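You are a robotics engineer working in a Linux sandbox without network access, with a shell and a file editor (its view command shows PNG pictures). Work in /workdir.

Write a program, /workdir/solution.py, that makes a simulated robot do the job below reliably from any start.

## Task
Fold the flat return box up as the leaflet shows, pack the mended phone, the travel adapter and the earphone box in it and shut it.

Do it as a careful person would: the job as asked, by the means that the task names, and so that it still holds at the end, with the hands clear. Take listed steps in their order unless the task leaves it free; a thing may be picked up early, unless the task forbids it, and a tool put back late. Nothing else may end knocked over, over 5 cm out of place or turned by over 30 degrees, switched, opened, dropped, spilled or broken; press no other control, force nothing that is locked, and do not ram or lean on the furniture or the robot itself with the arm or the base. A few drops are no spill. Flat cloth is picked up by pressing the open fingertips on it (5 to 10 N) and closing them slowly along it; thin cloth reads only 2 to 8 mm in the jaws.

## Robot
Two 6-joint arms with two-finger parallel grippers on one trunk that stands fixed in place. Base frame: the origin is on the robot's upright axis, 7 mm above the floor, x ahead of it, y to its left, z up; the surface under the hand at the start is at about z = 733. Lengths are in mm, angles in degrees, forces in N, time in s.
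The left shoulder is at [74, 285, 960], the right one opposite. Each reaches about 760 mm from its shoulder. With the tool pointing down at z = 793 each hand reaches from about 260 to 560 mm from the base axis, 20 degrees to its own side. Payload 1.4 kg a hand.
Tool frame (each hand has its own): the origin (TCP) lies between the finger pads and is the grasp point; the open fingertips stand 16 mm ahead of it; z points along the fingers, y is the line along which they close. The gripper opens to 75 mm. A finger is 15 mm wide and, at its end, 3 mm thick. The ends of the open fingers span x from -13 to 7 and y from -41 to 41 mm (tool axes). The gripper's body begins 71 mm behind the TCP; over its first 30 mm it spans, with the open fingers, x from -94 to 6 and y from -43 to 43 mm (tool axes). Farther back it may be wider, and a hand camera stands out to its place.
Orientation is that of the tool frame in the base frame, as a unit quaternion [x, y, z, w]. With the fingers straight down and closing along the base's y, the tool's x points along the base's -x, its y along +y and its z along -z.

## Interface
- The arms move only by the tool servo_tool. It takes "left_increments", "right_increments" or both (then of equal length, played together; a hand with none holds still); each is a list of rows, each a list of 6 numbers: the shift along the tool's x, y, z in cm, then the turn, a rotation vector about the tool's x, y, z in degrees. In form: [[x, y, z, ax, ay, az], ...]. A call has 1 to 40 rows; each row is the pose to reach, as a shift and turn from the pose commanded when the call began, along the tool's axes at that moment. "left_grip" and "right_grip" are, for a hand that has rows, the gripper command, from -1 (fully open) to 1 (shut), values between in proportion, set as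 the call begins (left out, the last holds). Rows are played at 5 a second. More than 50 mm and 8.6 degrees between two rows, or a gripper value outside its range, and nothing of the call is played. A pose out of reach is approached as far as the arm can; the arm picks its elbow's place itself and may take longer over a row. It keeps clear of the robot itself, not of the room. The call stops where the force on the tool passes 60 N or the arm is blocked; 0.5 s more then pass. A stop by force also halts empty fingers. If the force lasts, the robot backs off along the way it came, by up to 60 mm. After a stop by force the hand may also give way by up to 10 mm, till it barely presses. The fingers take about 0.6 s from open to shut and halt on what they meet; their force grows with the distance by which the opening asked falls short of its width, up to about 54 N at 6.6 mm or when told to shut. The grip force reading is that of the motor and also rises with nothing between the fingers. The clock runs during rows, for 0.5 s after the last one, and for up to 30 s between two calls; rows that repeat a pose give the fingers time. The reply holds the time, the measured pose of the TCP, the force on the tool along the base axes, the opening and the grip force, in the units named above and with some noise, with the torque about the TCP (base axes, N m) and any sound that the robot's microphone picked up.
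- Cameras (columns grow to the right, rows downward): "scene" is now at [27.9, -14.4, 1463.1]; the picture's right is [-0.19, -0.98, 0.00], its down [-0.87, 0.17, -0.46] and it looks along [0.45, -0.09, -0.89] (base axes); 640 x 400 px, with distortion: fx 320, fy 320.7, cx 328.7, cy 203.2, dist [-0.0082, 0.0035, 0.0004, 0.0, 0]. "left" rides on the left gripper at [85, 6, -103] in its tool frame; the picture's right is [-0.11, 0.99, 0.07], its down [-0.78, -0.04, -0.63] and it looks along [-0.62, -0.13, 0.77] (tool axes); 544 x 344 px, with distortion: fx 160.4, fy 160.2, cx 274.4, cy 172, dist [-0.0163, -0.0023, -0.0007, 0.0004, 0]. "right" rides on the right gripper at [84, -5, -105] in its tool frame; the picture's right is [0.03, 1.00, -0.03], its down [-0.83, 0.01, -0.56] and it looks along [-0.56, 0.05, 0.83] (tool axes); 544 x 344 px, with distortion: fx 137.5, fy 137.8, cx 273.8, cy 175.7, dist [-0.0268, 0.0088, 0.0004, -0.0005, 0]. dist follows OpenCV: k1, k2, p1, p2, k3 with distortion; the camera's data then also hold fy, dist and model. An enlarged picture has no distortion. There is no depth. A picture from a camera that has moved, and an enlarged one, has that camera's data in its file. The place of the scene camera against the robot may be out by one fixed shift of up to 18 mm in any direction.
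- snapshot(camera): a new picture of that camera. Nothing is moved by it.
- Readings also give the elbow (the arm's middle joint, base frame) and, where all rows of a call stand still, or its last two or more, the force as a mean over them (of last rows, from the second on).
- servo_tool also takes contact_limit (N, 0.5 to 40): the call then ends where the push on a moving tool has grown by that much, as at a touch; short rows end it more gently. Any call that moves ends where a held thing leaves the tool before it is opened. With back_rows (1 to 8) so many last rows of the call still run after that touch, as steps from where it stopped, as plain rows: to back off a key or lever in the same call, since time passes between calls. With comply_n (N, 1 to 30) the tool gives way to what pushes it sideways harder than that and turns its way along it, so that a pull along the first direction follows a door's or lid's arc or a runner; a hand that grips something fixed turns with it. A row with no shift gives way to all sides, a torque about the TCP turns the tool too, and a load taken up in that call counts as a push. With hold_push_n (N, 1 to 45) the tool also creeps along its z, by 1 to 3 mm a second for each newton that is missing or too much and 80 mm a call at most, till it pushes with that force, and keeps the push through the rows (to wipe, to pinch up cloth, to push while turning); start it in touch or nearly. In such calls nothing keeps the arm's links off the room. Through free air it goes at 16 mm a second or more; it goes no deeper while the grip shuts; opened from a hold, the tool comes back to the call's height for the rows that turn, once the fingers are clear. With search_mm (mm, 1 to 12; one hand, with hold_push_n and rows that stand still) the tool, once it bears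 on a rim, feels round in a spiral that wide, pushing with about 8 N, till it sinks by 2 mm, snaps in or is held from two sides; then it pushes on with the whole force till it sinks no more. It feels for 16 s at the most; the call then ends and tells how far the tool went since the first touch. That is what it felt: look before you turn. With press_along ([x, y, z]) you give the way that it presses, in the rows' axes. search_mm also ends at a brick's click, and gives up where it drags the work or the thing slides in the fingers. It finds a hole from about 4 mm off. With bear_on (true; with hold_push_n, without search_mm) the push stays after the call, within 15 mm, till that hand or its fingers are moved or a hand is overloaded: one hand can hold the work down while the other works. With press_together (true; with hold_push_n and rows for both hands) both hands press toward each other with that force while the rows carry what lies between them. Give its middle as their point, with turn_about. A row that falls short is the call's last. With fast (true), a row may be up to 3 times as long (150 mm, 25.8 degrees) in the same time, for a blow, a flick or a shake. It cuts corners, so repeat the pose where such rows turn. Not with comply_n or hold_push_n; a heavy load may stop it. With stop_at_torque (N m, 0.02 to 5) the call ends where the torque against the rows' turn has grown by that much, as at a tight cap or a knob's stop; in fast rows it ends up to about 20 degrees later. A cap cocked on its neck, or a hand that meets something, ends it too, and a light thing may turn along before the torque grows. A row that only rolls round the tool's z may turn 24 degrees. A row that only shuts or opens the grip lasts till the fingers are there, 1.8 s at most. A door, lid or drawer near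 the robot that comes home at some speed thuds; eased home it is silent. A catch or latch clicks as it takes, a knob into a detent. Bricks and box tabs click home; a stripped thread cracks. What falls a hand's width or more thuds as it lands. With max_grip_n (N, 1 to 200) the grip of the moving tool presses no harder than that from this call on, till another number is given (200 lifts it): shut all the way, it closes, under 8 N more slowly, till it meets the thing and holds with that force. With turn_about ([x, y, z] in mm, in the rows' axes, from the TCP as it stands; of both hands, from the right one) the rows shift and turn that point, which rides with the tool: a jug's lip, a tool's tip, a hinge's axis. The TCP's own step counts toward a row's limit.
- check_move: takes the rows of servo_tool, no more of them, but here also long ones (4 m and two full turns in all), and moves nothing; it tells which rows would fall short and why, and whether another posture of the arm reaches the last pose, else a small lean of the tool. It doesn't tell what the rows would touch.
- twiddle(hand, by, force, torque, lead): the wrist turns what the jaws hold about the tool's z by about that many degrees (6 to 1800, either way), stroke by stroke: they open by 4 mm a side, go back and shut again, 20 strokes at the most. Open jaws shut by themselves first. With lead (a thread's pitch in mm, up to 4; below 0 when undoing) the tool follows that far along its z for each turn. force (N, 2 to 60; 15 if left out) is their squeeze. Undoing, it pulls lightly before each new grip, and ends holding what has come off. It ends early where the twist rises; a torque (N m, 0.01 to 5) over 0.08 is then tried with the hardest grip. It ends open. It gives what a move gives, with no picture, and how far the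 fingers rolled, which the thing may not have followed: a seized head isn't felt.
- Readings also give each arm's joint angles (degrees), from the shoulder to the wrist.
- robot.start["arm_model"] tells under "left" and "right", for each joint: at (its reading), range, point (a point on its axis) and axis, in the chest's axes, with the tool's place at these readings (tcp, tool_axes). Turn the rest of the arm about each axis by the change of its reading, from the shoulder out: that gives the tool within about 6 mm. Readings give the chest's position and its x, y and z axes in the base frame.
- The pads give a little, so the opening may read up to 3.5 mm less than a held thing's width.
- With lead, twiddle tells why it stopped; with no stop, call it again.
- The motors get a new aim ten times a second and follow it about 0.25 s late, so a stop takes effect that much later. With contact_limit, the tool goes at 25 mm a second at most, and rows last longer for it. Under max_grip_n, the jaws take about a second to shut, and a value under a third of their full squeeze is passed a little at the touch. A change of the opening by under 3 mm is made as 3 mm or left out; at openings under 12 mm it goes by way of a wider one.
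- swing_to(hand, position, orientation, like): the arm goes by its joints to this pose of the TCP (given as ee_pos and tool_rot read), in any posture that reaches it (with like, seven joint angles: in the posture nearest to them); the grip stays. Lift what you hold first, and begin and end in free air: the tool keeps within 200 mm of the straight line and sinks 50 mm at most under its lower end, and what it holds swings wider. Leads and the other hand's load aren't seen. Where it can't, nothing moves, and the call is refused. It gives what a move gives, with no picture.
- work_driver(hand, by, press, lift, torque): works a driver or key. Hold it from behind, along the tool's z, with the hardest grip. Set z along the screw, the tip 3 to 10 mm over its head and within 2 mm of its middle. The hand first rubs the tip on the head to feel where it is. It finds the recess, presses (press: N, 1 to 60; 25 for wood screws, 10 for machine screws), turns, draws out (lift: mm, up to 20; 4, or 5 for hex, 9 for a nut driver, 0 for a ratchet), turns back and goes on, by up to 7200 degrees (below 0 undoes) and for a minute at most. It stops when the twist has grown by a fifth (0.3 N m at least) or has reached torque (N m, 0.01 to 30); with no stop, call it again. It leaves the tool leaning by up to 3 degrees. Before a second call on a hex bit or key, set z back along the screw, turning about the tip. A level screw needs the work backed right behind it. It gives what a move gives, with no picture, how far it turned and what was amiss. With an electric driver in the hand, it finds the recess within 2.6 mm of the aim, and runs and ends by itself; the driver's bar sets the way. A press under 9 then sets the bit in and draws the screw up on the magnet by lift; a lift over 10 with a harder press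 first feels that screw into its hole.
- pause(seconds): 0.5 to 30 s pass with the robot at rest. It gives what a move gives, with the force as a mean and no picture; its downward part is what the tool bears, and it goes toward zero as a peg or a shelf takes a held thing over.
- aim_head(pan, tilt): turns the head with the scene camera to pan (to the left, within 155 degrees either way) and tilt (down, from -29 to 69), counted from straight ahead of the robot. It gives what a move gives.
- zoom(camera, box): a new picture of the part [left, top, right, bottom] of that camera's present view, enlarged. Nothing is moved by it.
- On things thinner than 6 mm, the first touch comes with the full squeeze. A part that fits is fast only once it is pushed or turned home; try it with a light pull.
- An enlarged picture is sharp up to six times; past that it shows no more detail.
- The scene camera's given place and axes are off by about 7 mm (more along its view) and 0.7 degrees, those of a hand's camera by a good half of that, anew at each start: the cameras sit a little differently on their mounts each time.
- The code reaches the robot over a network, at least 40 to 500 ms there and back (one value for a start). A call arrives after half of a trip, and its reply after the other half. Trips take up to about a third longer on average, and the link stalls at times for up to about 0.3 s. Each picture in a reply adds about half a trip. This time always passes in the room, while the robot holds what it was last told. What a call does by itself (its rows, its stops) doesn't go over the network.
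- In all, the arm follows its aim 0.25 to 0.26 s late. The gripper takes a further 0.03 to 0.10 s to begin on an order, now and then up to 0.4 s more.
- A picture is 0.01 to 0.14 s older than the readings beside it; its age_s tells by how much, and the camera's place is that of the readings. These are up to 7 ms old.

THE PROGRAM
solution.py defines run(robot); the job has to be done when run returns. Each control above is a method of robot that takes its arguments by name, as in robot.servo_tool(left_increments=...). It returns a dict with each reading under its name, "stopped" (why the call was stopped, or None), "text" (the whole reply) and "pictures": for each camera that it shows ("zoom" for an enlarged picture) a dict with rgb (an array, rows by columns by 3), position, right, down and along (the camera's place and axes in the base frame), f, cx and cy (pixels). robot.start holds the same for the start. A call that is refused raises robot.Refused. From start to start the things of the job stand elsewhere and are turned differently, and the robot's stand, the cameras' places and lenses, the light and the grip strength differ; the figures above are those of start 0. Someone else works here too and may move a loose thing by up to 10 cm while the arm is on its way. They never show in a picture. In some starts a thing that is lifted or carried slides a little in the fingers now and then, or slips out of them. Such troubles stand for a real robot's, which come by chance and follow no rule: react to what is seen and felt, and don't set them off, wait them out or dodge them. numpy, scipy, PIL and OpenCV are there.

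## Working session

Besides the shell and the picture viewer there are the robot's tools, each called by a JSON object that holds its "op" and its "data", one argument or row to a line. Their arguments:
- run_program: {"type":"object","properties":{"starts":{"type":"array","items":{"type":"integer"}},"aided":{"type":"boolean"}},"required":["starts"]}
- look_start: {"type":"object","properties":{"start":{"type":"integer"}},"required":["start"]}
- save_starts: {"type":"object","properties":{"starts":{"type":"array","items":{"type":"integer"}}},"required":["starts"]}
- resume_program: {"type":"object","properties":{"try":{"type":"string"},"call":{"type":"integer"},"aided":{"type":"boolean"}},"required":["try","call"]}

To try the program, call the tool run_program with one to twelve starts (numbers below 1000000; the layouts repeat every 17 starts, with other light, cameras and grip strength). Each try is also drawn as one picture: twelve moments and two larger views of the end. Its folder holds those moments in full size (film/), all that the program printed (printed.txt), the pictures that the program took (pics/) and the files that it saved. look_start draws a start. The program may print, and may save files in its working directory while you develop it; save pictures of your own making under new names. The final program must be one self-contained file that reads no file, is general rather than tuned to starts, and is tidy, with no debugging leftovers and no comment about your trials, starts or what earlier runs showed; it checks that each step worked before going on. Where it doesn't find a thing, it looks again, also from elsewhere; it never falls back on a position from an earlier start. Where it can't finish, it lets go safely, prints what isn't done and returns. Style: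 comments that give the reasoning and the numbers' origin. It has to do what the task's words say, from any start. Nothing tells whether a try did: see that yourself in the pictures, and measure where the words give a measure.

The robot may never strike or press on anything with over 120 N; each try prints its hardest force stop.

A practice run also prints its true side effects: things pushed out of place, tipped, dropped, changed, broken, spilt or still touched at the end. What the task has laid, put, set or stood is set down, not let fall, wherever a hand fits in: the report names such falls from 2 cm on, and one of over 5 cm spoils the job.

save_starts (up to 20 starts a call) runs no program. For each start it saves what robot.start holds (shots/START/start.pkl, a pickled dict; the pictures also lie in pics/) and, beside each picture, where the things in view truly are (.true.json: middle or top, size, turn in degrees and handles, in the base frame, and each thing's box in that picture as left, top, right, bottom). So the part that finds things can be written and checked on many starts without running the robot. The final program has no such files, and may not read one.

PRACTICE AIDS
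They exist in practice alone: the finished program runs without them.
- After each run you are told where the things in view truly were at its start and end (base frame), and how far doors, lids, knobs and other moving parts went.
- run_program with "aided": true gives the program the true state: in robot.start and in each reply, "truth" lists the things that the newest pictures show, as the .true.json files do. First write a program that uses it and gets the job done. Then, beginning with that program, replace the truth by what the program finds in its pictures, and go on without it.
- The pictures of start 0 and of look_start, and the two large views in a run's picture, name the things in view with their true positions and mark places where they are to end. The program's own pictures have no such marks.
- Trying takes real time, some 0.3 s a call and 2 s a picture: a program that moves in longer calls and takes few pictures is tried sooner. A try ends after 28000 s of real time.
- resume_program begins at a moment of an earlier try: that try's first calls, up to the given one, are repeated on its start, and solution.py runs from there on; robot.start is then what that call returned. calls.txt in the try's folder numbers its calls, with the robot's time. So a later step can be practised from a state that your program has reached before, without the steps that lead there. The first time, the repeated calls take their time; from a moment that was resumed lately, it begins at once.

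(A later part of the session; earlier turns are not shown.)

```bash
cd /workdir && cat src/job.py | head -420
```

```text
# ---------------------------------------------------------------- the job
# How far ahead the box stands (mm), and which of its points must be over the table. The hands work between the
# shoulder plate (x = 230) and the end of their reach (630), so the box comes nearer for the work on its lid.
FOR_SIDES, FOR_FRONT, FOR_WINGS, FOR_FLAP, FOR_SHUTTING = (430, -55), (430, -205), (325, -5), (325, -45), (420, -100)
# Where the other hand pins the card meanwhile (x, y, heading, leans), clear of the working hand and the raised panels.
PIN_FOR_SIDES, PIN_FOR_FRONT, PIN_FOR_ROLL = (-22, 32, 180, -7, 20), (18, -5, 125, 5, 28), (25, 39, 125, 4, 22)
PIN_FOR_WINGS, PIN_FOR_FLAP = (180, 30, 125, -10, 28), (-10, 20, 95, 0, 30)
GRASP_HEIGHT = 8.0   # mm: the fingertips stay above the cables that lie beside the phone
RAISED = 15.0        # mm: a fingertip gets under an edge that stands so high


class Job(Worker):
    """The steps. Each returns whether a look confirmed it, and may be called again."""

    attempt = 0

    def square_up(self):
        """Lay the blank square to the robot, and calibrate the arms there."""
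        self.find_blank()
        to = self.table.station(*FOR_SIDES, 0 if self.facing > 0 else 180)
        if not self.is_at(to, 15, 15, 7):
            self.calibrate(SURVEY_POSES[:3])
            for down in (0, 0, 4, 0):
                if not self.is_at(to, 12, 12, 5):
                    self.shove(to, down)
            self.find_blank()
        self.calibrate(SURVEY_POSES)
        return self.is_at(to, 25, 25, 10)

    def side_up(self, arm):
        name = self.side_of(arm)
        rest, ears = self.angles[name], [name.replace("side", end + " ear") for end in ("front", "back")]
        self.working = {name: (0, 110), **dict.fromkeys(ears, (-60, 10))}
        self.hold(self.rig.other(arm), *PIN_FOR_SIDES)
        if self.rise(name) < RAISED:
            self.pry(arm, (-15, arm.sign * 140.6), (0, -arm.sign), arm.name + " side", 16, 5, (180, 0, 0))
        self.travel({arm: self.at(attitude(180, 0, 35, arm.sign), (0, arm.sign * 155, 5))}, height=60, grip=0)
        # Angle, part of the width, N toward the crease, N round it. The first two slide along the table. Past 140 degrees
        # the ears have to give way, which takes 15 N. A crease keeps 0.55 of a bend that lasts 2.5 s.
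        steps = np.array([(2, 1.15, 0, -3), (3, 0.88, 3, -3), (25, 0.8, 2.5, 3.5), (45, 0.75, 1, 5), (70, 0.68, 0, 5),
                          (95, 0.65, 0, 5), (115, 0.68, 0.5, 6), (135, 0.72, 1, 7), (155, 0.72, 1.5, 22)])
        if rest > 20:
            steps[:, 2:] *= np.clip((steps[:, :1] - rest) / 40, 0, 1)
        self.fold_up(arm, steps, 2.5 if rest < 70 else 0.5)
        return self.check(arm, {name: 90, **dict.fromkeys(ears, -35)})[name] > 83 - self.attempt

    def ear_in(self, arm, end):
        side, name = arm.name + " side", f"{arm.name} {end} ear"
        self.working = {side: (55, 105), name: (-50, 105)}
        self.bring(*FOR_SIDES)
        self.hold(self.rig.other(arm), *PIN_FOR_SIDES)
        through = self.fold_ear(arm, end)
        if end == "back":
            self.right_side(arm)
        seen = self.check(arm, {name: 82 if through else 20})
        return through and seen[name] > 70 - 3 * self.attempt

    def front_up(self):
        arm, holder = self.rig.arms
        walls = {name: (50, self.angles[name], 95) for name in FOLDS if "side" in name}
        self.working = {"front": (0, 95), "top": (0, 95), "inner": (0, 100)}
        if "click" not in self.rig.heard:
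            self.bring(*FOR_FRONT)
            if self.rise("inner") < RAISED:
                self.hold(holder, *PIN_FOR_FRONT)
                self.pry(arm, (-176, 54), (1, 0), "front", 11, 3, (86, 0, 20), bites=2)
                self.look(arm, {"front": (0, 15, 50), "top": (0, 15, 50)})
                if self.rise("inner") < RAISED:
                    return False
            self.hold(holder, *PIN_FOR_ROLL)
            try:
                self.roll_front(arm)
                self.click_home(arm, holder)
            finally:          # unlatched, the wall springs open and would wedge itself in the jaws
                self.rig.move({arm: arm.stay()}, push={arm: NO_PUSH}, grip={arm: 70}, dwell=4, max_grip_n=200)
            self.let_up(arm, (0, 0, 115 - self.tip(arm)[2]))
            self.say("off", arm)  # DEV
        self.park(arm, holder)
        self.look(None, {**walls, "front": (40, 90, 95), "top": (50, 90, 95), "inner": (40, 90, 100)})
        if self.angles["front"] < 62:          # it springs back to 52 degrees
            self.rig.heard = ""
            return False
        self.angles.update({"front": 90, "top": 90, "inner": 90, "left front ear": 90, "right front ear": 90})
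        # Tabs that only stand on the floor look the same as those in their slots, but they haven't clicked.
        return "click" in self.rig.heard

    def back_up(self):
        arm, holder = self.rig.arms
        self.working = {"rock": (0, 70)}
        if self.angles["rock"] < 10:
            self.bring(*FOR_WINGS)
        self.hold(holder, *PIN_FOR_WINGS)
        self.fold_back(arm)
        return self.check(arm, {"rock": 44})["rock"] > 33

    def wing_in(self, arm):
        name, rock = arm.name + " wing", self.angles["rock"]
        self.working = {name: (0, 105), "rock": (rock - 8, rock + 4)}
        if self.angles[name] < 30:
            self.raise_wing(arm)
            if self.check(arm, {name: 45})[name] < 30:
                return False
        self.hold(self.rig.other(arm), *PIN_FOR_WINGS)
        self.travel({arm: self.at(attitude(180, -12, 35, arm.sign), (198, arm.sign * 138, 18))}, grip=0)
        # Angle, part of the width, N toward the crease, N round it.
        steps = [(22, 1.0, 0, 0), (45, 0.8, 0.5, 2), (70, 0.75, 0, 4.5), (95, 0.7, 0, 5), (125, 0.72, 1, 6), (152, 0.72, 1.5, 6)]
        self.fold_up(arm, steps, 0.8, 198, 87.2, 41, -12)
        return self.check(arm, {name: 88})[name] > 74

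    def flap_in(self):
        arm, holder = self.rig.arms
        self.bring(*FOR_FLAP)
        self.hold(holder, *PIN_FOR_FLAP)
        if self.attempt:
            self.look_at_lid((0, 30, 75))
        self.fold_flap(arm)
        return self.look_at_lid((0, 57, 75))["flap"] > 42

    def look_at_lid(self, flap):
        """The left hand's camera sees the open lid in profile. flap is (least, expected, most)."""
        arm, lid = self.rig.left, self.angles["lid"]
        self.travel({arm: self.at(attitude(90, -14, 25), (150, 170, 130))}, height=max(130, self.tip(arm)[2]), grip=0)
        return self.look(arm, {"rock": (0, 0, 60), "back": (0, 43, 95), "lid": (-15, lid if lid > 12 else 0, 100), "flap": flap})

    def stand_tray(self):
        arm, other = self.rig.arms
        self.release()
        self.park(other)
        self.right_tray(arm)
        self.angles.update(back=self.angles["back"] + self.angles["rock"], rock=0.0)
        self.let_up(arm, (0, 0, 70))
        angles = self.look_at_lid((-1, 0, 1))
        return angles["rock"] < 8 and angles["back"] > 25

    def pry(self, arm, edge, inward, crease, push, lift, turn, bites=1):
        """Raise a flat panel: a fingertip presses against its cut edge and takes it up by friction.

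        The finger's flank overhangs by 15 degrees, so the hand leans back as soon as the edge is off the table. Where it
        can't, a first short bite leaves the edge some millimetres up, so that in the second it cannot roll off the tip.
        """
        rig, holder, push = self.rig, self.rig.other(arm), push + min(self.attempt, 2)
        edge, inward = np.array([*edge, 0.0]), np.array([*inward, 0.0])
        axes = rot(np.cross(inward, EZ), 2.5) @ attitude(*turn, arm.sign)
        corner = TIP + (0, 9.5 * np.sign(axes[:, 1] @ inward), 0)
        pin, brace = holder.push, -HOLD * EZ - self.along(0.6 * push * inward)
        self.travel({arm: self.at(axes, edge - 9 * inward + 25 * EZ)}, height=65, grip=0)
        for bite in range(1, bites + 1):
            rig.move({arm: self.at(axes, edge - 9 * inward - 2 * EZ)}, speed=40, dwell=1)
            rig.move({arm: shifted(arm.stay(), self.along(2 * inward - EZ)), holder: holder.goal},
                     push={arm: self.along(4 * inward - 8 * EZ), holder: brace})
            # The fingertips may stick on the table; opening them brings one to the edge all the same.
            rig.move({arm: arm.goal}, grip={arm: 14}, dwell=4)
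            self.say("open", arm)  # DEV
            rig.move({arm: shifted(arm.stay(), self.along(inward))}, push={arm: self.along(push * inward - 7 * EZ)}, dwell=1)
            self.say("bear", arm)  # DEV
            start, (_, point, axis, _) = self.tip(arm) + axes @ (corner - TIP), PANELS[crease]
            for angles in ((0.5, 2, 3.5 if bites > 1 else 6), range(9, 50, 5))[:1 + (bite == bites)]:
                path, forces = [], []
                for angle in angles:
                    fold = turn_about(axis, (*point, 0), angle)
                    lean = rot(np.cross(inward, EZ), min(2 * angle, 12) * (bites == 1))
                    path.append(self.at(lean @ axes, start + apply(fold, edge) - edge, corner))
                    # The push turns less than the path: it would hold down a short panel that lags behind.
                    fade = np.interp(angle, (6, 20, 55), (1, 1, 0.7) if bite == 1 else (1, 0.6, 0.4))
                    force = fade * push * inward + lift * min(1.0, 0.1 + angle / 22) * EZ
                    forces.append(self.along(rot(axis, angle * (0.5 if bites == 1 else 1)) @ force))
                if FINE:  # DEV
                    for p, f in zip(path[:-1], forces): rig.move({arm: p}, push={arm: f}, speed=40); self.say("fine", arm)  # DEV
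                    path, forces = path[-1:], forces[-1:]  # DEV
                rig.move({arm: path}, push={arm: forces}, speed=40)
                self.say("lift", arm)  # DEV
                if angle > 9 or (self.tip(arm) - start) @ inward > 12:          # done, or slipped off
                    # Back along the arc, since the panel follows the finger.
                    self.let_up(arm, -22 * inward + 12 * EZ)
                    rig.move({holder: holder.goal}, push={holder: pin})
                    self.say("let go", arm)  # DEV
                    return
            rig.move({arm: arm.stay()}, push={arm: NO_PUSH})
            rig.move({arm: shifted(arm.goal, self.along(-4 * inward))}, grip={arm: 0}, dwell=3)
            self.say("bitten", arm)  # DEV

    def fold_ear(self, arm, end):
        s, e = arm.sign, -1 if end == "front" else 1
        side, name = arm.name + " side", f"{arm.name} {end} ear"
        path, forces = [], []
        for angle in (-45, -10, 22, 45, 68, 90) + ((116, 141) if end == "front" else (105, 117)):
            part = np.clip(angle / 90, 0, 1)
            axes = attitude(50, 0, 22 - 12 * part, s) if e < 0 else attitude(180 - 45 * part, -20, 25 - 10 * part, s)
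            panel = panel_poses({side: min(self.angles[side], 92) - 3 * part, name: angle})[name]
            # A low push tips the side in least: the ear's corner would else dip into the seams that it passes over.
            path.append(self.at(axes, apply(panel, (e * 106, s * np.interp(angle, (45, 90), (107, 120)), np.interp(angle, (-45, 30), (-34, -5))))))
            forces.append(self.along(panel[:3, 2] * 2.0 * (angle > 0)))
        self.travel({arm: path[0]}, height=80)
        self.rig.move({arm: path[1:]}, push={arm: forces[1:]}, speed=70, dwell=1)
        self.say("ear", arm)  # DEV
        self.rig.take(self.rig.robot.pause(seconds=5))
        lack = np.linalg.norm(apply(arm.now, TIP) - apply(arm.goal, TIP))
        self.rig.move({arm: path[-3:1:-1]}, push={arm: NO_PUSH}, speed=90)
        self.say("ear free %.0f" % lack, arm)  # DEV
        return lack < 22

    def right_side(self, arm):
        """The ears have pulled the side outward, which lifts their ends above the front wall: push it upright again."""
        path = [self.at(attitude(180, 0, 30, arm.sign), (0, arm.sign * y, 27)) for y in (135, 93, 135)]
        self.travel({arm: path[0]}, height=75)
        self.rig.move({arm: path[1]}, push={arm: self.along((0, -4 * arm.sign, 0))}, speed=50, dwell=10)
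        self.say("upright", arm)  # DEV
        self.rig.move({arm: path[2]}, push={arm: NO_PUSH}, speed=40)

    def roll_front(self, arm):
        """Raise the front wall, and push its top and inner wall over and down until the jaws stand astride it.

        Sticky pads don't slide on the card, so the fingertip stays 40 mm from the last crease all the way. Pushed
        nearer to that crease, the inner wall would jam where its tabs have to ride over the floor.
        """
        rig = self.rig
        # Rows: x and z of the inner fingertip, opening, lean, and for the roll the N inward and downward.
        if self.angles["inner"] < 25:
            self.travel({arm: self.on_front(arm, -190, 6, 0, -5)}, height=self.rise("inner") + 25, grip=0)
            path = [(-172, 4, 0, -10), (-155, 30, 0, -16), (-128, 60, 0, -20), (-100, 82, 0, -20)]
            over = [(-85, 94, 30, -20, 2, 0), (-72, 100, 64, -20, 2, 0), (-50, 95, 64, -18, 4, 2), (-32, 79, 64, -16, 3, 4.5),
                    (-26, 56, 62, -10, 1, 5.5), (-27, 45, 50, -7, 1, 5.5)]
        else:          # folded before and sprung half way back: the outer finger raises it
            self.travel({arm: self.on_front(arm, -44, 45, 72, -14)}, height=110, grip=72)
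            path = [(-30, 52, 72, -16), (-12, 64, 72, -24)]
            over = [(-28, 58, 50, -24, 6, 0), (-28, 45, 47, -14, 5, 3)]
        rig.move({arm: [self.on_front(arm, *p) for p in path]}, push={arm: self.along((3, 0, 0))}, speed=60)
        self.say("front up", arm)  # DEV
        self.angles.update(front=52, top=56, inner=50)          # where it springs back to
        for *place, inward, down in over + [(-32, 34, 43, -5, 2, 6), (-44, 22, 31, -3, 2, 7), (-48, 16, 26, -2, 2, 20)]:
            rig.move({arm: self.on_front(arm, *place)}, push={arm: self.along((inward, 0, -down))}, grip={arm: place[2]}, speed=45)
            self.say("roll", arm)  # DEV

    def fold_flap(self, arm):
        """Draw the lid up with the far finger, take the flap in the jaws and tip it toward the tray while the lid goes down."""
        rig, s = self.rig, arm.sign

        def flap(slope, fold):
            return self.box @ panel_poses({"back": slope, "flap": fold})["flap"]

        def hook(slope, away=0.0):
            end = apply(inv(self.box) @ flap(slope, self.angles["flap"]), (293.5, s * 25, 0))
            return self.at(attitude(90, -8, 25, s), end + away * EX, (0, s * 32, -4))
        slope = self.angles["back"] + 0.75 * self.angles["lid"]
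        self.travel({arm: hook(slope, 14)}, height=self.rise("flap") + 35, grip=64)
        self.say("behind flap", arm)  # DEV
        slopes = np.linspace(slope, 68, 5)
        rig.move({arm: [hook(a, -2) for a in slopes]}, push={arm: [self.along(rot(-EY, a) @ (-3, 0, 1)) for a in slopes]}, speed=50, dwell=1)
        self.say("lid up", arm)  # DEV
        if DRY: self.angles.update(back=75, flap=23)  # DEV
        held = inv(flap(75, 23)) @ self.at(attitude(90, -8, 25, s), apply(inv(self.box) @ flap(75, 23), (263, s * 17, CARD / 2)))
        rig.move({arm: flap(75, 23) @ held}, push={arm: NO_PUSH}, grip={arm: 30}, speed=30, dwell=2)
        rig.move({arm: arm.goal}, grip={arm: 0}, dwell=5, max_grip_n=30)
        self.say("pinch", arm)  # DEV
        # A slight pull keeps the crease between back wall and lid straight.
        bends = [(68, 36), (60, 50), (52, 66), (44, 82), (38, 96), (34, 108)]
        rig.move({arm: [flap(*b) @ held for b in bends]}, push={arm: [self.along(rot(-EY, b[0]) @ (3, 0, -1)) for b in bends]}, speed=60, dwell=10)
        self.say("flap", arm)  # DEV
        if DRY: self.angles.update(back=43, flap=55)  # DEV
        rig.move({arm: [flap(*b) @ held for b in ((40, 85), (44, 60))]}, push={arm: NO_PUSH}, speed=60)
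        rig.move({arm: arm.goal}, grip={arm: 40}, dwell=3, max_grip_n=200)
        self.let_up(arm, (-8, 10, 65))
        self.say("flap free", arm)  # DEV

    def swing_lid(self, arm, start, end):
        """Draw the lid from one slope to another. The back wall's crease is worked already, so it gives way first."""
        path, forces = [], []
        for slope in np.linspace(start, end, 6)[1:]:
            back = min(90, slope - self.angles["lid"] - np.interp(slope, (45, 100), (0, 12)))
            reach, lean = np.interp(slope, (75, 110), (14, 28)), np.interp(slope, (45, 80, 110, 135), (-10, -16, -12, 0))
            path.append(self.astride(arm, back, slope - back, reach, lean))
            forces.append(self.along((-1.6, 0, np.interp(slope, (45, 100), (0, -1.5)))))          # down, or the box tips
        if FINE:  # DEV
            for p, f in zip(path[:-1], forces): self.rig.move({arm: p}, push={arm: f}, speed=50); self.say("fine", arm)  # DEV
            path, forces = path[-1:], forces[-1:]  # DEV
        self.rig.move({arm: path}, push={arm: forces}, speed=50, dwell=1)
        self.say("swing", arm)  # DEV

    def plant(self, arm, x, heading, lean):
        """Stand the shut fingers on the table against a wall of the box, as a stop for it."""
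        axes, y = attitude(heading, lean, 37, arm.sign), arm.sign * 5
        self.travel({arm: self.at(axes, (x + 8 * np.sign(x), y, 12))}, height=75, grip=0)
        self.rig.move({arm: [self.at(axes, (x, y, z)) for z in (9, 1)]}, speed=35, dwell=1)
        self.rig.move({arm: arm.stay()}, push={arm: -12 * EZ}, dwell=1)
        self.say("stop", arm)  # DEV

    def shut(self):
        """The left hand works the lid. The right one is a stop, first before the box and then behind its back wall."""
        rig, (arm, stop) = self.rig, self.rig.arms
        self.park(stop)
        angles = self.look_at_lid((52 - 8 * self.attempt, 57, 62 + 8 * self.attempt))
        self.bring(*FOR_SHUTTING)
        self.plant(stop, -79, 58, -14)
        back, lid = angles["back"], angles["lid"]
        self.travel({arm: shifted(self.astride(arm, back, lid, 14, -10), self.along(14 * EX))}, height=self.rise("flap") + 25, grip=72)
        self.say("astride", arm)  # DEV
        self.swing_lid(arm, back + lid, 112)
        self.let_up(stop, (-12, -40, 8))
        axes = attitude(90, 0, 35, stop.sign)
        rig.move({stop: [self.at(axes, p) for p in ((-95, -150, 40), (20, -170, 75))]})
        self.swing_lid(arm, 112, 137)
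        angles = self.look(stop, {"back": (30, 90, 100), "lid": (0, 46, 80), "flap": (40, 58, 100)})
        if angles["back"] + angles["lid"] < 120:
            raise Failed("the lid has slipped from the finger")
        rig.move({stop: [self.at(axes, p) for p in ((110, -150, 75), (110, -40, 75))]})
        self.plant(stop, 94, 90, 0)
        self.tuck(arm)
        rig.move({arm: arm.stay()}, push={arm: self.along((1, 0, -4))})
        self.let_up(stop, (15, -60, 15))
        self.say("stop off", arm)  # DEV
        self.press_home(arm)
        self.park(stop)
        self.travel({arm: self.at(attitude(110, -10, 35), (-30, 130, 60))}, height=190)
        angles = self.look(arm, {"back": (30, 88, 95), "lid": (20, 93, 100), "flap": (30, 86, 100)})
        return angles["back"] + angles["lid"] > 172

    def press_home(self, arm):
        """Roll the near finger up onto the lid and press. In 15 s the lid's crease loses much of its spring."""
        rig = self.rig
        rig.move({arm: self.astride(arm, 88, 87, 42, 11, 47)}, push={arm: -4 * EZ}, speed=40, dwell=1)
        self.say("on lid", arm)  # DEV
        for force in (10, 20):
            rig.move({arm: self.astride(arm, 89, 91, 45, 6, 20)}, push={arm: self.along((-0.15 * force, 0, -force))}, grip={arm: 20}, speed=30, dwell=1)
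            self.say("down", arm)  # DEV
        rig.take(rig.robot.pause(seconds=15))
        self.say("press", arm)  # DEV
        self.let_up(arm, (0, 0, 150))
        self.say("free", arm)  # DEV

    def fold_back(self, arm):
        """Fold the back wall's crease with the lid pinned flat: the stiff tray is the lever."""
        s, rock = arm.sign, self.angles["rock"]

        def place(angle, away=0.0):
            floor = panel_poses({"rock": angle})["floor"]
            return self.at(attitude(90, -8, 35, s), apply(floor, (-75 - away, s * 45, 36)))
        self.travel({arm: place(rock, 14)}, height=self.rise("top") + 23, grip=0)
        self.rig.move({arm: place(rock, -1)}, push={arm: self.along(rot(EY, rock) @ (6, 0, 0))}, speed=35, dwell=1)
        self.say("at front", arm)  # DEV
        angles = np.linspace(rock + 8, 88, 9)
        self.rig.move({arm: [place(a) for a in angles]}, push={arm: [self.along(rot(EY, a) @ (8, 0, 0)) for a in angles]}, speed=55)
        if DRY: self.angles.update(rock=88); self.rig.move({arm: arm.goal})  # DEV
        self.say("rock", arm)  # DEV
        self.rig.take(self.rig.robot.pause(seconds=10))
        self.rig.move({arm: [place(70), place(55)]}, push={arm: [self.along(rot(EY, a) @ (5, 0, -1)) for a in (70, 55)]}, speed=60)
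        if DRY: self.angles.update(rock=44)  # DEV
        self.let_up(arm, (-20, 0, 30))
        self.travel({arm: self.at(attitude(120, 0, 20, s), (40, s * 190, 140))})
        self.say("rocked", arm)  # DEV

    def right_tray(self, arm):
        """Press the tipped tray down on the table, which swings the lid up."""
        s, rock = arm.sign, self.angles["rock"]

        def place(angle, off=0.0):
            return self.at(attitude(100, 5 + angle / 4, 28, s), apply(panel_poses({"rock": angle})["floor"], (22, s * 5, CARD + off)))
        self.travel({arm: place(rock, 85)}, height=100, grip=0)
        self.rig.move({arm: [place(a) for a in np.linspace(rock, 0, 5)] + [place(0, -3)]}, speed=50)
        self.say("righted", arm)  # DEV

    def tuck(self, arm):
        """The far finger holds the lid down while the near one bends the flap in, so that it passes inside the front wall."""
        rig, extra = self.rig, {arm: NO_PUSH}
        # The forces are those that the creases take without friction. Under them the back wall gives a little.
        for back, lid, reach, lean, width, inward, down in ((89, 60, 30, 8, 72, -1, 1.5), (89, 61, 31, 7, 50, 0, 2), (88, 64, 38, 2, 47, 3, 2.5),
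                                                            (87, 66, 45, -2, 47, 6, 3.5), (87, 69, 50, -4, 47, 7.5, 5)):
            rig.move({arm: self.astride(arm, back, lid, reach, lean, width)}, push={arm: self.along((inward, 0, -down)) + extra[arm]},
                     grip={arm: width}, speed=35, dwell=1)
            rig.insist([arm], extra)
            if DRY: self.angles.update(lid=lid, flap=100)  # DEV
            self.say("tuck " + I(apply(inv(self.box) @ arm.goal, TIP)), arm)  # DEV
        # The hand now turns with the lid, so that nothing has to slide.
        path, push = [self.astride(arm, 87, 69 + turn, 50, -4 - turn, 47) for turn in (4, 8, 13)], arm.push
        for more in (1, 3, 6):
            rig.move({arm: path}, push={arm: push - more * EZ}, speed=35, dwell=1)
            self.say("in " + I(apply(inv(self.box) @ arm.goal, TIP)), arm)  # DEV
            path = path[-1:]
            x, _, z = self.tip(arm) - apply(inv(self.box) @ arm.goal, TIP)
            if x > -12 and z < 5:          # else the flap is outside the wall, or stands on it
                return
        raise Failed("the flap has not gone in")

    def packed(self, item):
        """Whether the item lies in the tray, clear of the lid's wings and flap; also its pose, if it is in there."""
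        inner = np.abs(apply(inv(self.box), PLAN)[..., :2]) < (HALF_X, HALF_Y)
        match, place = self.zoom(self.box[:3, 3], 130).find_item(item, self.box[2, 3] + CARD, inner.all(-1))
        self.spotted("in box", item, match, place)  # DEV
        if match < 1.15:
            return False, None
        x, y, _ = apply(inv(self.box) @ place, [(a * item.size[0] / 2, b * item.size[1] / 2, 0) for a in (-1, 1) for b in (-1, 1)]).T
        return -55 < x.min() and x.max() < 74 and np.abs(y).max() < 85, place

    def find(self, item):
        """Search the table for an item: in three enlarged pictures, and then from above with each hand."""
        z, where = self.box[2, 3], (self.table.top > 0) & (np.linalg.norm(PLAN[..., :2] - self.box[:2, 3], axis=-1) > 90)
        enough = item.match - 0.05 * self.attempt
        sights = [self.zoom((500, y, z), 290) for y in (260, 0, -260)]
        match, place = max((s.find_item(item, z, where) for s in sights), key=lambda m: m[0])
        self.spotted("scene", item, match, place)  # DEV
        for arm in self.rig.arms:
            if match < enough:
                self.travel({arm: tip_at(attitude(180, -10, 0, arm.sign), (450, arm.sign * 230, z + 150))})
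                match, place = self.hand_sight(arm).find_item(item, z, where)
                self.park(arm)
        if match < enough:
            raise Failed(f"the {item.name} is not to be seen")
        return place

    def choose_grasp(self, item, place):
        """The arm, the pose of its fingers across the item's width, and how far the hand leans toward its camera.

        About 15 degrees of that lean will keep the fingers' backs off the tray's side; more, or a roll, extends the reach.
        """
        def has_room(grasp):
            parts = apply(grasp, [(90, 0, -122), (-95, 40, -60), (-95, -40, -60), (0, 45, -60), (0, -45, -60)])
            x, y, z = apply(inv(self.box), parts).T
            on_box = (np.abs(y) < 105) & (np.abs(x - 75) < 165) & (z < np.interp(x, (70, 190), (65, 180)))
            return not on_box.any() and self.table.between_ends(parts)
```

```bash
cd /workdir && cat src/job.py | tail -n +421
```

```text
        arms = sorted(self.rig.arms, key=lambda arm: -arm.sign * place[1, 3])
        leans = sorted(product(range(-20, 40, 7), range(-30, 31, 6)), key=lambda a: abs(a[0] - 16) + 2 * abs(a[1]))
        for arm, (pitch, roll) in product(arms, leans):
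            for turned in sorted((place, place @ flat_pose(0, 0, 0, 180)), key=lambda t: t[0, 0] - arm.sign * t[1, 0]):
                grasp = turned @ tip_at(rot(EX, roll) @ attitude(0, pitch), (-4, 0, GRASP_HEIGHT))
                q = arm.solve(grasp)
                if q is not None and q[2] > 42 and all(self.can_reach(arm, shifted(grasp, h * EZ)) for h in (0, 70)) and has_room(grasp):
                    return arm, grasp, pitch
        raise Failed(f"the {item.name} is out of reach")

    def pick(self, item, place):
        """Hover, look whether the item is still there, and take it."""
        for _ in range(4):
            arm, grasp, pitch = self.choose_grasp(item, place)
            self.travel({arm: shifted(grasp, 70 * EZ)}, height=0, grip=item.size[1] + 18)
            near = np.linalg.norm(PLAN[..., :2] - place[:2, 3], axis=-1) < 130
            match, seen = self.hand_sight(arm).find_item(item, place[2, 3], near)
            self.spotted("hand", item, match, seen)  # DEV
            if match < 1.15:
                raise Failed(f"the {item.name} is no longer where it was seen")
            moved, place = gap(place, seen)[0], seen
            if moved < 15:
                break
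        arm, grasp, pitch = self.choose_grasp(item, place)
        self.rig.move({arm: shifted(grasp, 22 * EZ)}, speed=60, dwell=1)
        self.rig.settle(arm, 2.5)
        self.rig.move({arm: grasp}, speed=35, dwell=1)
        self.rig.settle(arm)
        self.say("at item", arm)  # DEV
        self.rig.move({arm: arm.goal}, grip={arm: 0}, dwell=6, max_grip_n=item.squeeze)
        self.say("grip", arm)  # DEV
        return arm, pitch, place

    def pack(self, item, slot):
        self.bring(*FOR_SHUTTING)
        self.release()
        self.park(*self.rig.arms)
        self.look()
        done, place = self.packed(item) if self.attempt else (False, None)
        if done:
            return True
        arm, pitch, place = self.pick(item, self.find(item) if place is None else place)
        # How far from the item's middle, pins included, the fingers have taken it, counted toward the camera.
        grasp = inv(place) @ arm.now
        along = (apply(grasp, TIP)[0] - item.pins / 2) * np.sign(grasp[0, 0])
        self.rig.carrying = True
        try:
            self.carry(arm, item, flat_pose(*slot, CARD, arm.sign * 90) @ tip_at(attitude(0, np.clip(pitch, 12, 22)), (along, 0, GRASP_HEIGHT)))
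        finally:
            self.put_down(arm)
        self.park(arm)
        self.look()
        return self.packed(item)[0]

    def put_down(self, arm):
        """Lower what the hand holds until something bears it, open a little and draw the fingers out."""
        self.rig.carrying = False
        self.rig.take(self.robot.pause(seconds=0.5))
        if arm.width > 10:
            self.rig.move({arm: shifted(arm.goal, (GRASP_HEIGHT - 3 - self.tip(arm)[2]) * EZ)}, speed=35, dwell=1)
        self.say("down", arm)  # DEV
        self.rig.move({arm: arm.stay()}, grip={arm: arm.width + 7}, dwell=4, max_grip_n=200)
        self.let_up(arm, (0, 0, 80 - self.tip(arm)[2]))
        self.say("out", arm)  # DEV

    def steps(self):
        """In the leaflet's order."""
        left, right = self.rig.arms
        ears = [(f"folding the {arm.name} {end} ear in", self.ear_in, arm, end) for arm in (right, left) for end in ("front", "back")]
        return [("laying the flat box square", self.square_up),
                ("folding the left side up", self.side_up, left),
                ("folding the right side up", self.side_up, right),
                *ears,
                ("rolling the front wall over", self.front_up),
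                ("folding the back wall up", self.back_up),
                ("folding the left wing in", self.wing_in, left),
                ("folding the right wing in", self.wing_in, right),
                ("standing the box on its floor", self.stand_tray),
                ("folding the flap in", self.flap_in),
                ("packing the phone", self.pack, PHONE, (38, 8)),
                ("packing the travel adapter", self.pack, ADAPTER, (-19, 36)),
                ("packing the earphone box", self.pack, EARPHONES, (-19, -42)),
                ("shutting the lid", self.shut)]

    def persist(self, step, *details):
        """Try a step until a look confirms it. Returns what went wrong last, or None."""
        self.working = {}
        for self.attempt in range(6):
            try:
                if step(*details):
                    return None
                trouble = "it did not hold"
            except (Failed, self.robot.Refused) as error:
                trouble = str(error)
                self.trouble()  # DEV
                with suppress(Failed, self.robot.Refused):
                    self.back_off()
                    self.park(*self.rig.arms)
                    self.check()
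            self.robot.note("AGAIN", step.__name__, trouble)  # DEV
            if self.attempt + 1 >= TRIES: break  # DEV
        return trouble

    def shove(self, to, down):
        """Move the blank between two fingertips at its side edges: from above, they may grip it less than the table does.

        They bear on the table with down (N): sticky ones follow best without, slippery ones may need it to keep the edges.
        """
        rig, arms = self.rig, self.rig.arms

        def beside(arm, x, y=155, z=0):
            return self.at(attitude(180, 0, 3, arm.sign), (x, arm.sign * y, z))

        def merit(x):
            return min(min(30, self.table.room(beside(arm, x)[:3, 3])) * self.can_reach(arm, beside(arm, x)) for arm in arms) - abs(x) / 20
        x, before = max(range(-80, 81, 20), key=merit), self.box
        self.travel({arm: beside(arm, x, z=40) for arm in arms}, height=40)
        self.look()
        if self.is_at(before, 8, 8, 4):
            rig.move({arm: beside(arm, x, z=-6) for arm in arms}, speed=45, dwell=1)
            squeeze = {arm: self.along((0, -9.0 * arm.sign, 0)) for arm in arms}
            rig.move({arm: [arm.stay(), beside(arm, x, 143, self.tip(arm)[2])] for arm in arms},
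                     push={arm: [-5 * EZ, squeeze[arm] - 3.5 * EZ] for arm in arms}, speed=25, dwell=1)
            self.say("squeeze", arms[0]); self.say("squeeze", arms[1])  # DEV
            motion = [blend(self.box, to, s) @ inv(self.box) for s in np.linspace(0.1, 1, 10)]
            rig.move({arm: [m @ arm.goal for m in motion] for arm in arms},
                     push={arm: [m[:3, :3] @ squeeze[arm] - down * EZ for m in motion] for arm in arms}, speed=45, dwell=1)
            self.box = to
            rig.insist(arms, dict.fromkeys(arms, NO_PUSH), (1, 1, 0))
            self.say("shoved", arms[0]); self.say("shoved", arms[1])  # DEV
            rig.move({arm: [shifted(arm.stay(), self.along((0, y * arm.sign, z))) for y, z in ((0, 0), (8, 8), (12, 45))] for arm in arms},
                     push=dict.fromkeys(arms, NO_PUSH), speed=60)
            self.look()

    def fold_up(self, arm, steps, seconds, x=0.0, crease=HALF_Y, width=WALL, pitch=0):
        """With the fingertips behind a side or wing, press it far over for a while, since it springs half way back."""
        s = arm.sign

        def place(angle, radius=0.65):
            axes = attitude(180, pitch, np.clip(65 - 0.3 * angle, 20, 35), s)
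            return self.at(axes, self.on_side(arm, angle, radius * width, 3, x, crease))
        forces = [self.along(rot(EX, s * a) @ (0, -s * inward, turning)) for a, _, inward, turning in steps]
        self.rig.move({arm: [place(a, r) for a, r, _, _ in steps]}, push={arm: forces}, speed=45)
        self.say("up", arm)  # DEV
        self.rig.take(self.robot.pause(seconds=seconds))
        self.say("folded", arm)  # DEV
        if self.tip(arm)[2] < 5:
            raise Failed("the finger has slipped off the card")
        self.rig.move({arm: [place(120), place(85), place(50, 0.8), place(35, 1.35)]}, push={arm: NO_PUSH}, speed=70)
        self.say("free", arm)  # DEV

    def astride(self, arm, back, lid, reach, lean, width=72.0):
        """The pose with the open jaws over the flap's crease and the far fingertip so far past it, outside the lid."""
        s = arm.sign
        crease = apply(panel_poses({"back": back, "lid": lid})["lid"], (253.5, s * 14, CARD / 2))
        touch = crease + rot(-EY, max(back + lid, 90 - lean)) @ (-reach, 0, -CARD / 2)
        return self.at(rot(EY, lean) @ attitude(90, 0, np.interp(back + lid, (100, 135), (31, 41)), s), touch, (6, s * width / 2, 16))

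    def on_front(self, arm, x, z, width, lean):
        """The pose with the jaws across the front wall, and the fingertip on the box's inner side at x, z."""
        return self.at(rot(EY, lean) @ attitude(90, 0, 25, arm.sign), (x, arm.sign * 55, z), (0, arm.sign * width / 2, 16))

    def click_home(self, arm, presser):
        """The jaws squeeze the double wall, which brings the tabs over their slots, and the other hand presses on its top."""
        rig, axes = self.rig, attitude(180, 0, 22, presser.sign)
        for turn, force in enumerate((34, 38, 42)):
            # Leaning outward, the inner finger lifts the tabs over the floor. The closed wall is 9.7 mm thick.
            for _ in range(5):
                rig.move({arm: [self.on_front(arm, -63, 16, 9, lean) for lean in (3, 3, -5, -5, -5, 1 + turn, 1 + turn)]},
                         push={arm: self.along((1, 0, -2))}, grip={arm: 0}, dwell=1, max_grip_n=200)
                self.say("squeeze", arm)  # DEV
                if arm.width < 9.7:
                    break
            if arm.width > 11:
                raise Failed("the front wall does not close")
            if not turn:
                self.release()
                x = self.tip(arm)[0] + 4          # the box has followed the jaws; the pressing finger gives way to the front
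                self.travel({presser: self.at(axes, (x, presser.sign * 50, 68))}, height=80)
                rig.move({presser: self.at(axes, (x, presser.sign * 50, 52))}, speed=35)
            rig.move({presser: presser.goal}, push={presser: -force * EZ}, dwell=1)
            self.say("press", presser)  # DEV
            # Sticky pads hold the inner wall up until they open.
            rig.move({arm: arm.stay()}, push={arm: NO_PUSH}, grip={arm: 16}, dwell=4)
            self.say("loose", arm)  # DEV
            if "click" in rig.heard:
                break
            rig.move({presser: presser.goal}, push={presser: -8 * EZ}, dwell=1)
        self.let_up(presser, (0, 0, 25))
        self.say("pressed", presser)  # DEV

    def raise_wing(self, arm):
        """One hand tips the tray back, so that the lid hovers. The other takes the wing in its jaws and bends it up."""
        rig, s, helper, rock = self.rig, arm.sign, self.rig.other(arm), self.angles["rock"]
        name = arm.name + " wing"

        def hook(angle, away=0.0):
            rim = apply(panel_poses({"rock": angle})["floor"], (-63, -s * 30, 51))
            return self.at(attitude(95, 0, 28, -s), rim + (9 + away, 0, -18))

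        def jaws(hover, angle, away=0.0):
            grasp = tip_at(rot(EX, -s * 90) @ attitude(180, -12), (200, s * 104, CARD / 2))
            return shifted(self.box @ panel_poses({"back": hover, name: angle})[name] @ grasp, self.along((0, s * away, 0)))
        self.release()
        # Slippery jaws would squeeze the card out if it lay more than 38 degrees askew in them.
        self.travel({helper: hook(rock, 20), arm: jaws(4.5, 34, 32)}, height=110, grip={helper: 0, arm: 36})
        rig.move({helper: [hook(rock), hook(max(rock - 12, 29))]}, speed=30, dwell=1)          # it would topple at 26 degrees
        self.say("tipped", helper)  # DEV
        rig.settle(arm, 2.5)
        rig.move({arm: jaws(4.5, 34)}, speed=30, dwell=1)
        self.say("under", arm)  # DEV
        rig.move({helper: hook(rock, 20)}, speed=60)
        rig.move({arm: arm.goal}, grip={arm: 0}, dwell=5)
        self.say("pinch", arm)  # DEV
        rig.move({arm: [jaws(0, angle) for angle in (50, 70, 90, 105)]}, push={arm: -2 * EZ}, dwell=4)
        self.say("bent", arm)  # DEV
        rig.move({arm: jaws(0, 60)}, push={arm: NO_PUSH})
        rig.move({arm: arm.goal}, grip={arm: 24}, dwell=3)
        self.let_up(arm, (0, s * 30, 45))
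        self.park(helper)

    def carry(self, arm, item, target):
        """Take an item to just over its target (box frame): low, in case it slips out, and round the raised lid."""
        def go(stage):
            if abs(arm.width - item.size[1]) > 9:
                raise Failed(f"the {item.name} is not in the fingers")
            self.travel({arm: stage}, height=apply(stage, TIP)[2] - self.box[2, 3])
            self.say("carry", arm)  # DEV
        go(shifted(arm.goal, 35 * EZ))
        x, y, _ = self.tip(arm)
        if x > 40 and max(x, abs(y)) > HALF_Y:
            wide = np.sign(y) * max(abs(y), 195)
            go(shifted(arm.goal, self.along((0, wide - y, 10))))
            go(self.box @ shifted(target, (-10, wide - apply(target, TIP)[1], 55)))
        before = self.box
        go(shifted(before @ target, 65 * EZ))
        self.look()
        if self.is_at(before, 6, 6, 3):          # the look without the hand in the way was the better one
            self.box = before
        go(shifted(self.box @ target, 65 * EZ))
        self.rig.settle(arm)
        self.rig.move({arm: shifted(self.box @ target, 10 * EZ)}, speed=50, dwell=1)
        self.rig.settle(arm, 2.5)
        self.say("low", arm)  # DEV
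```

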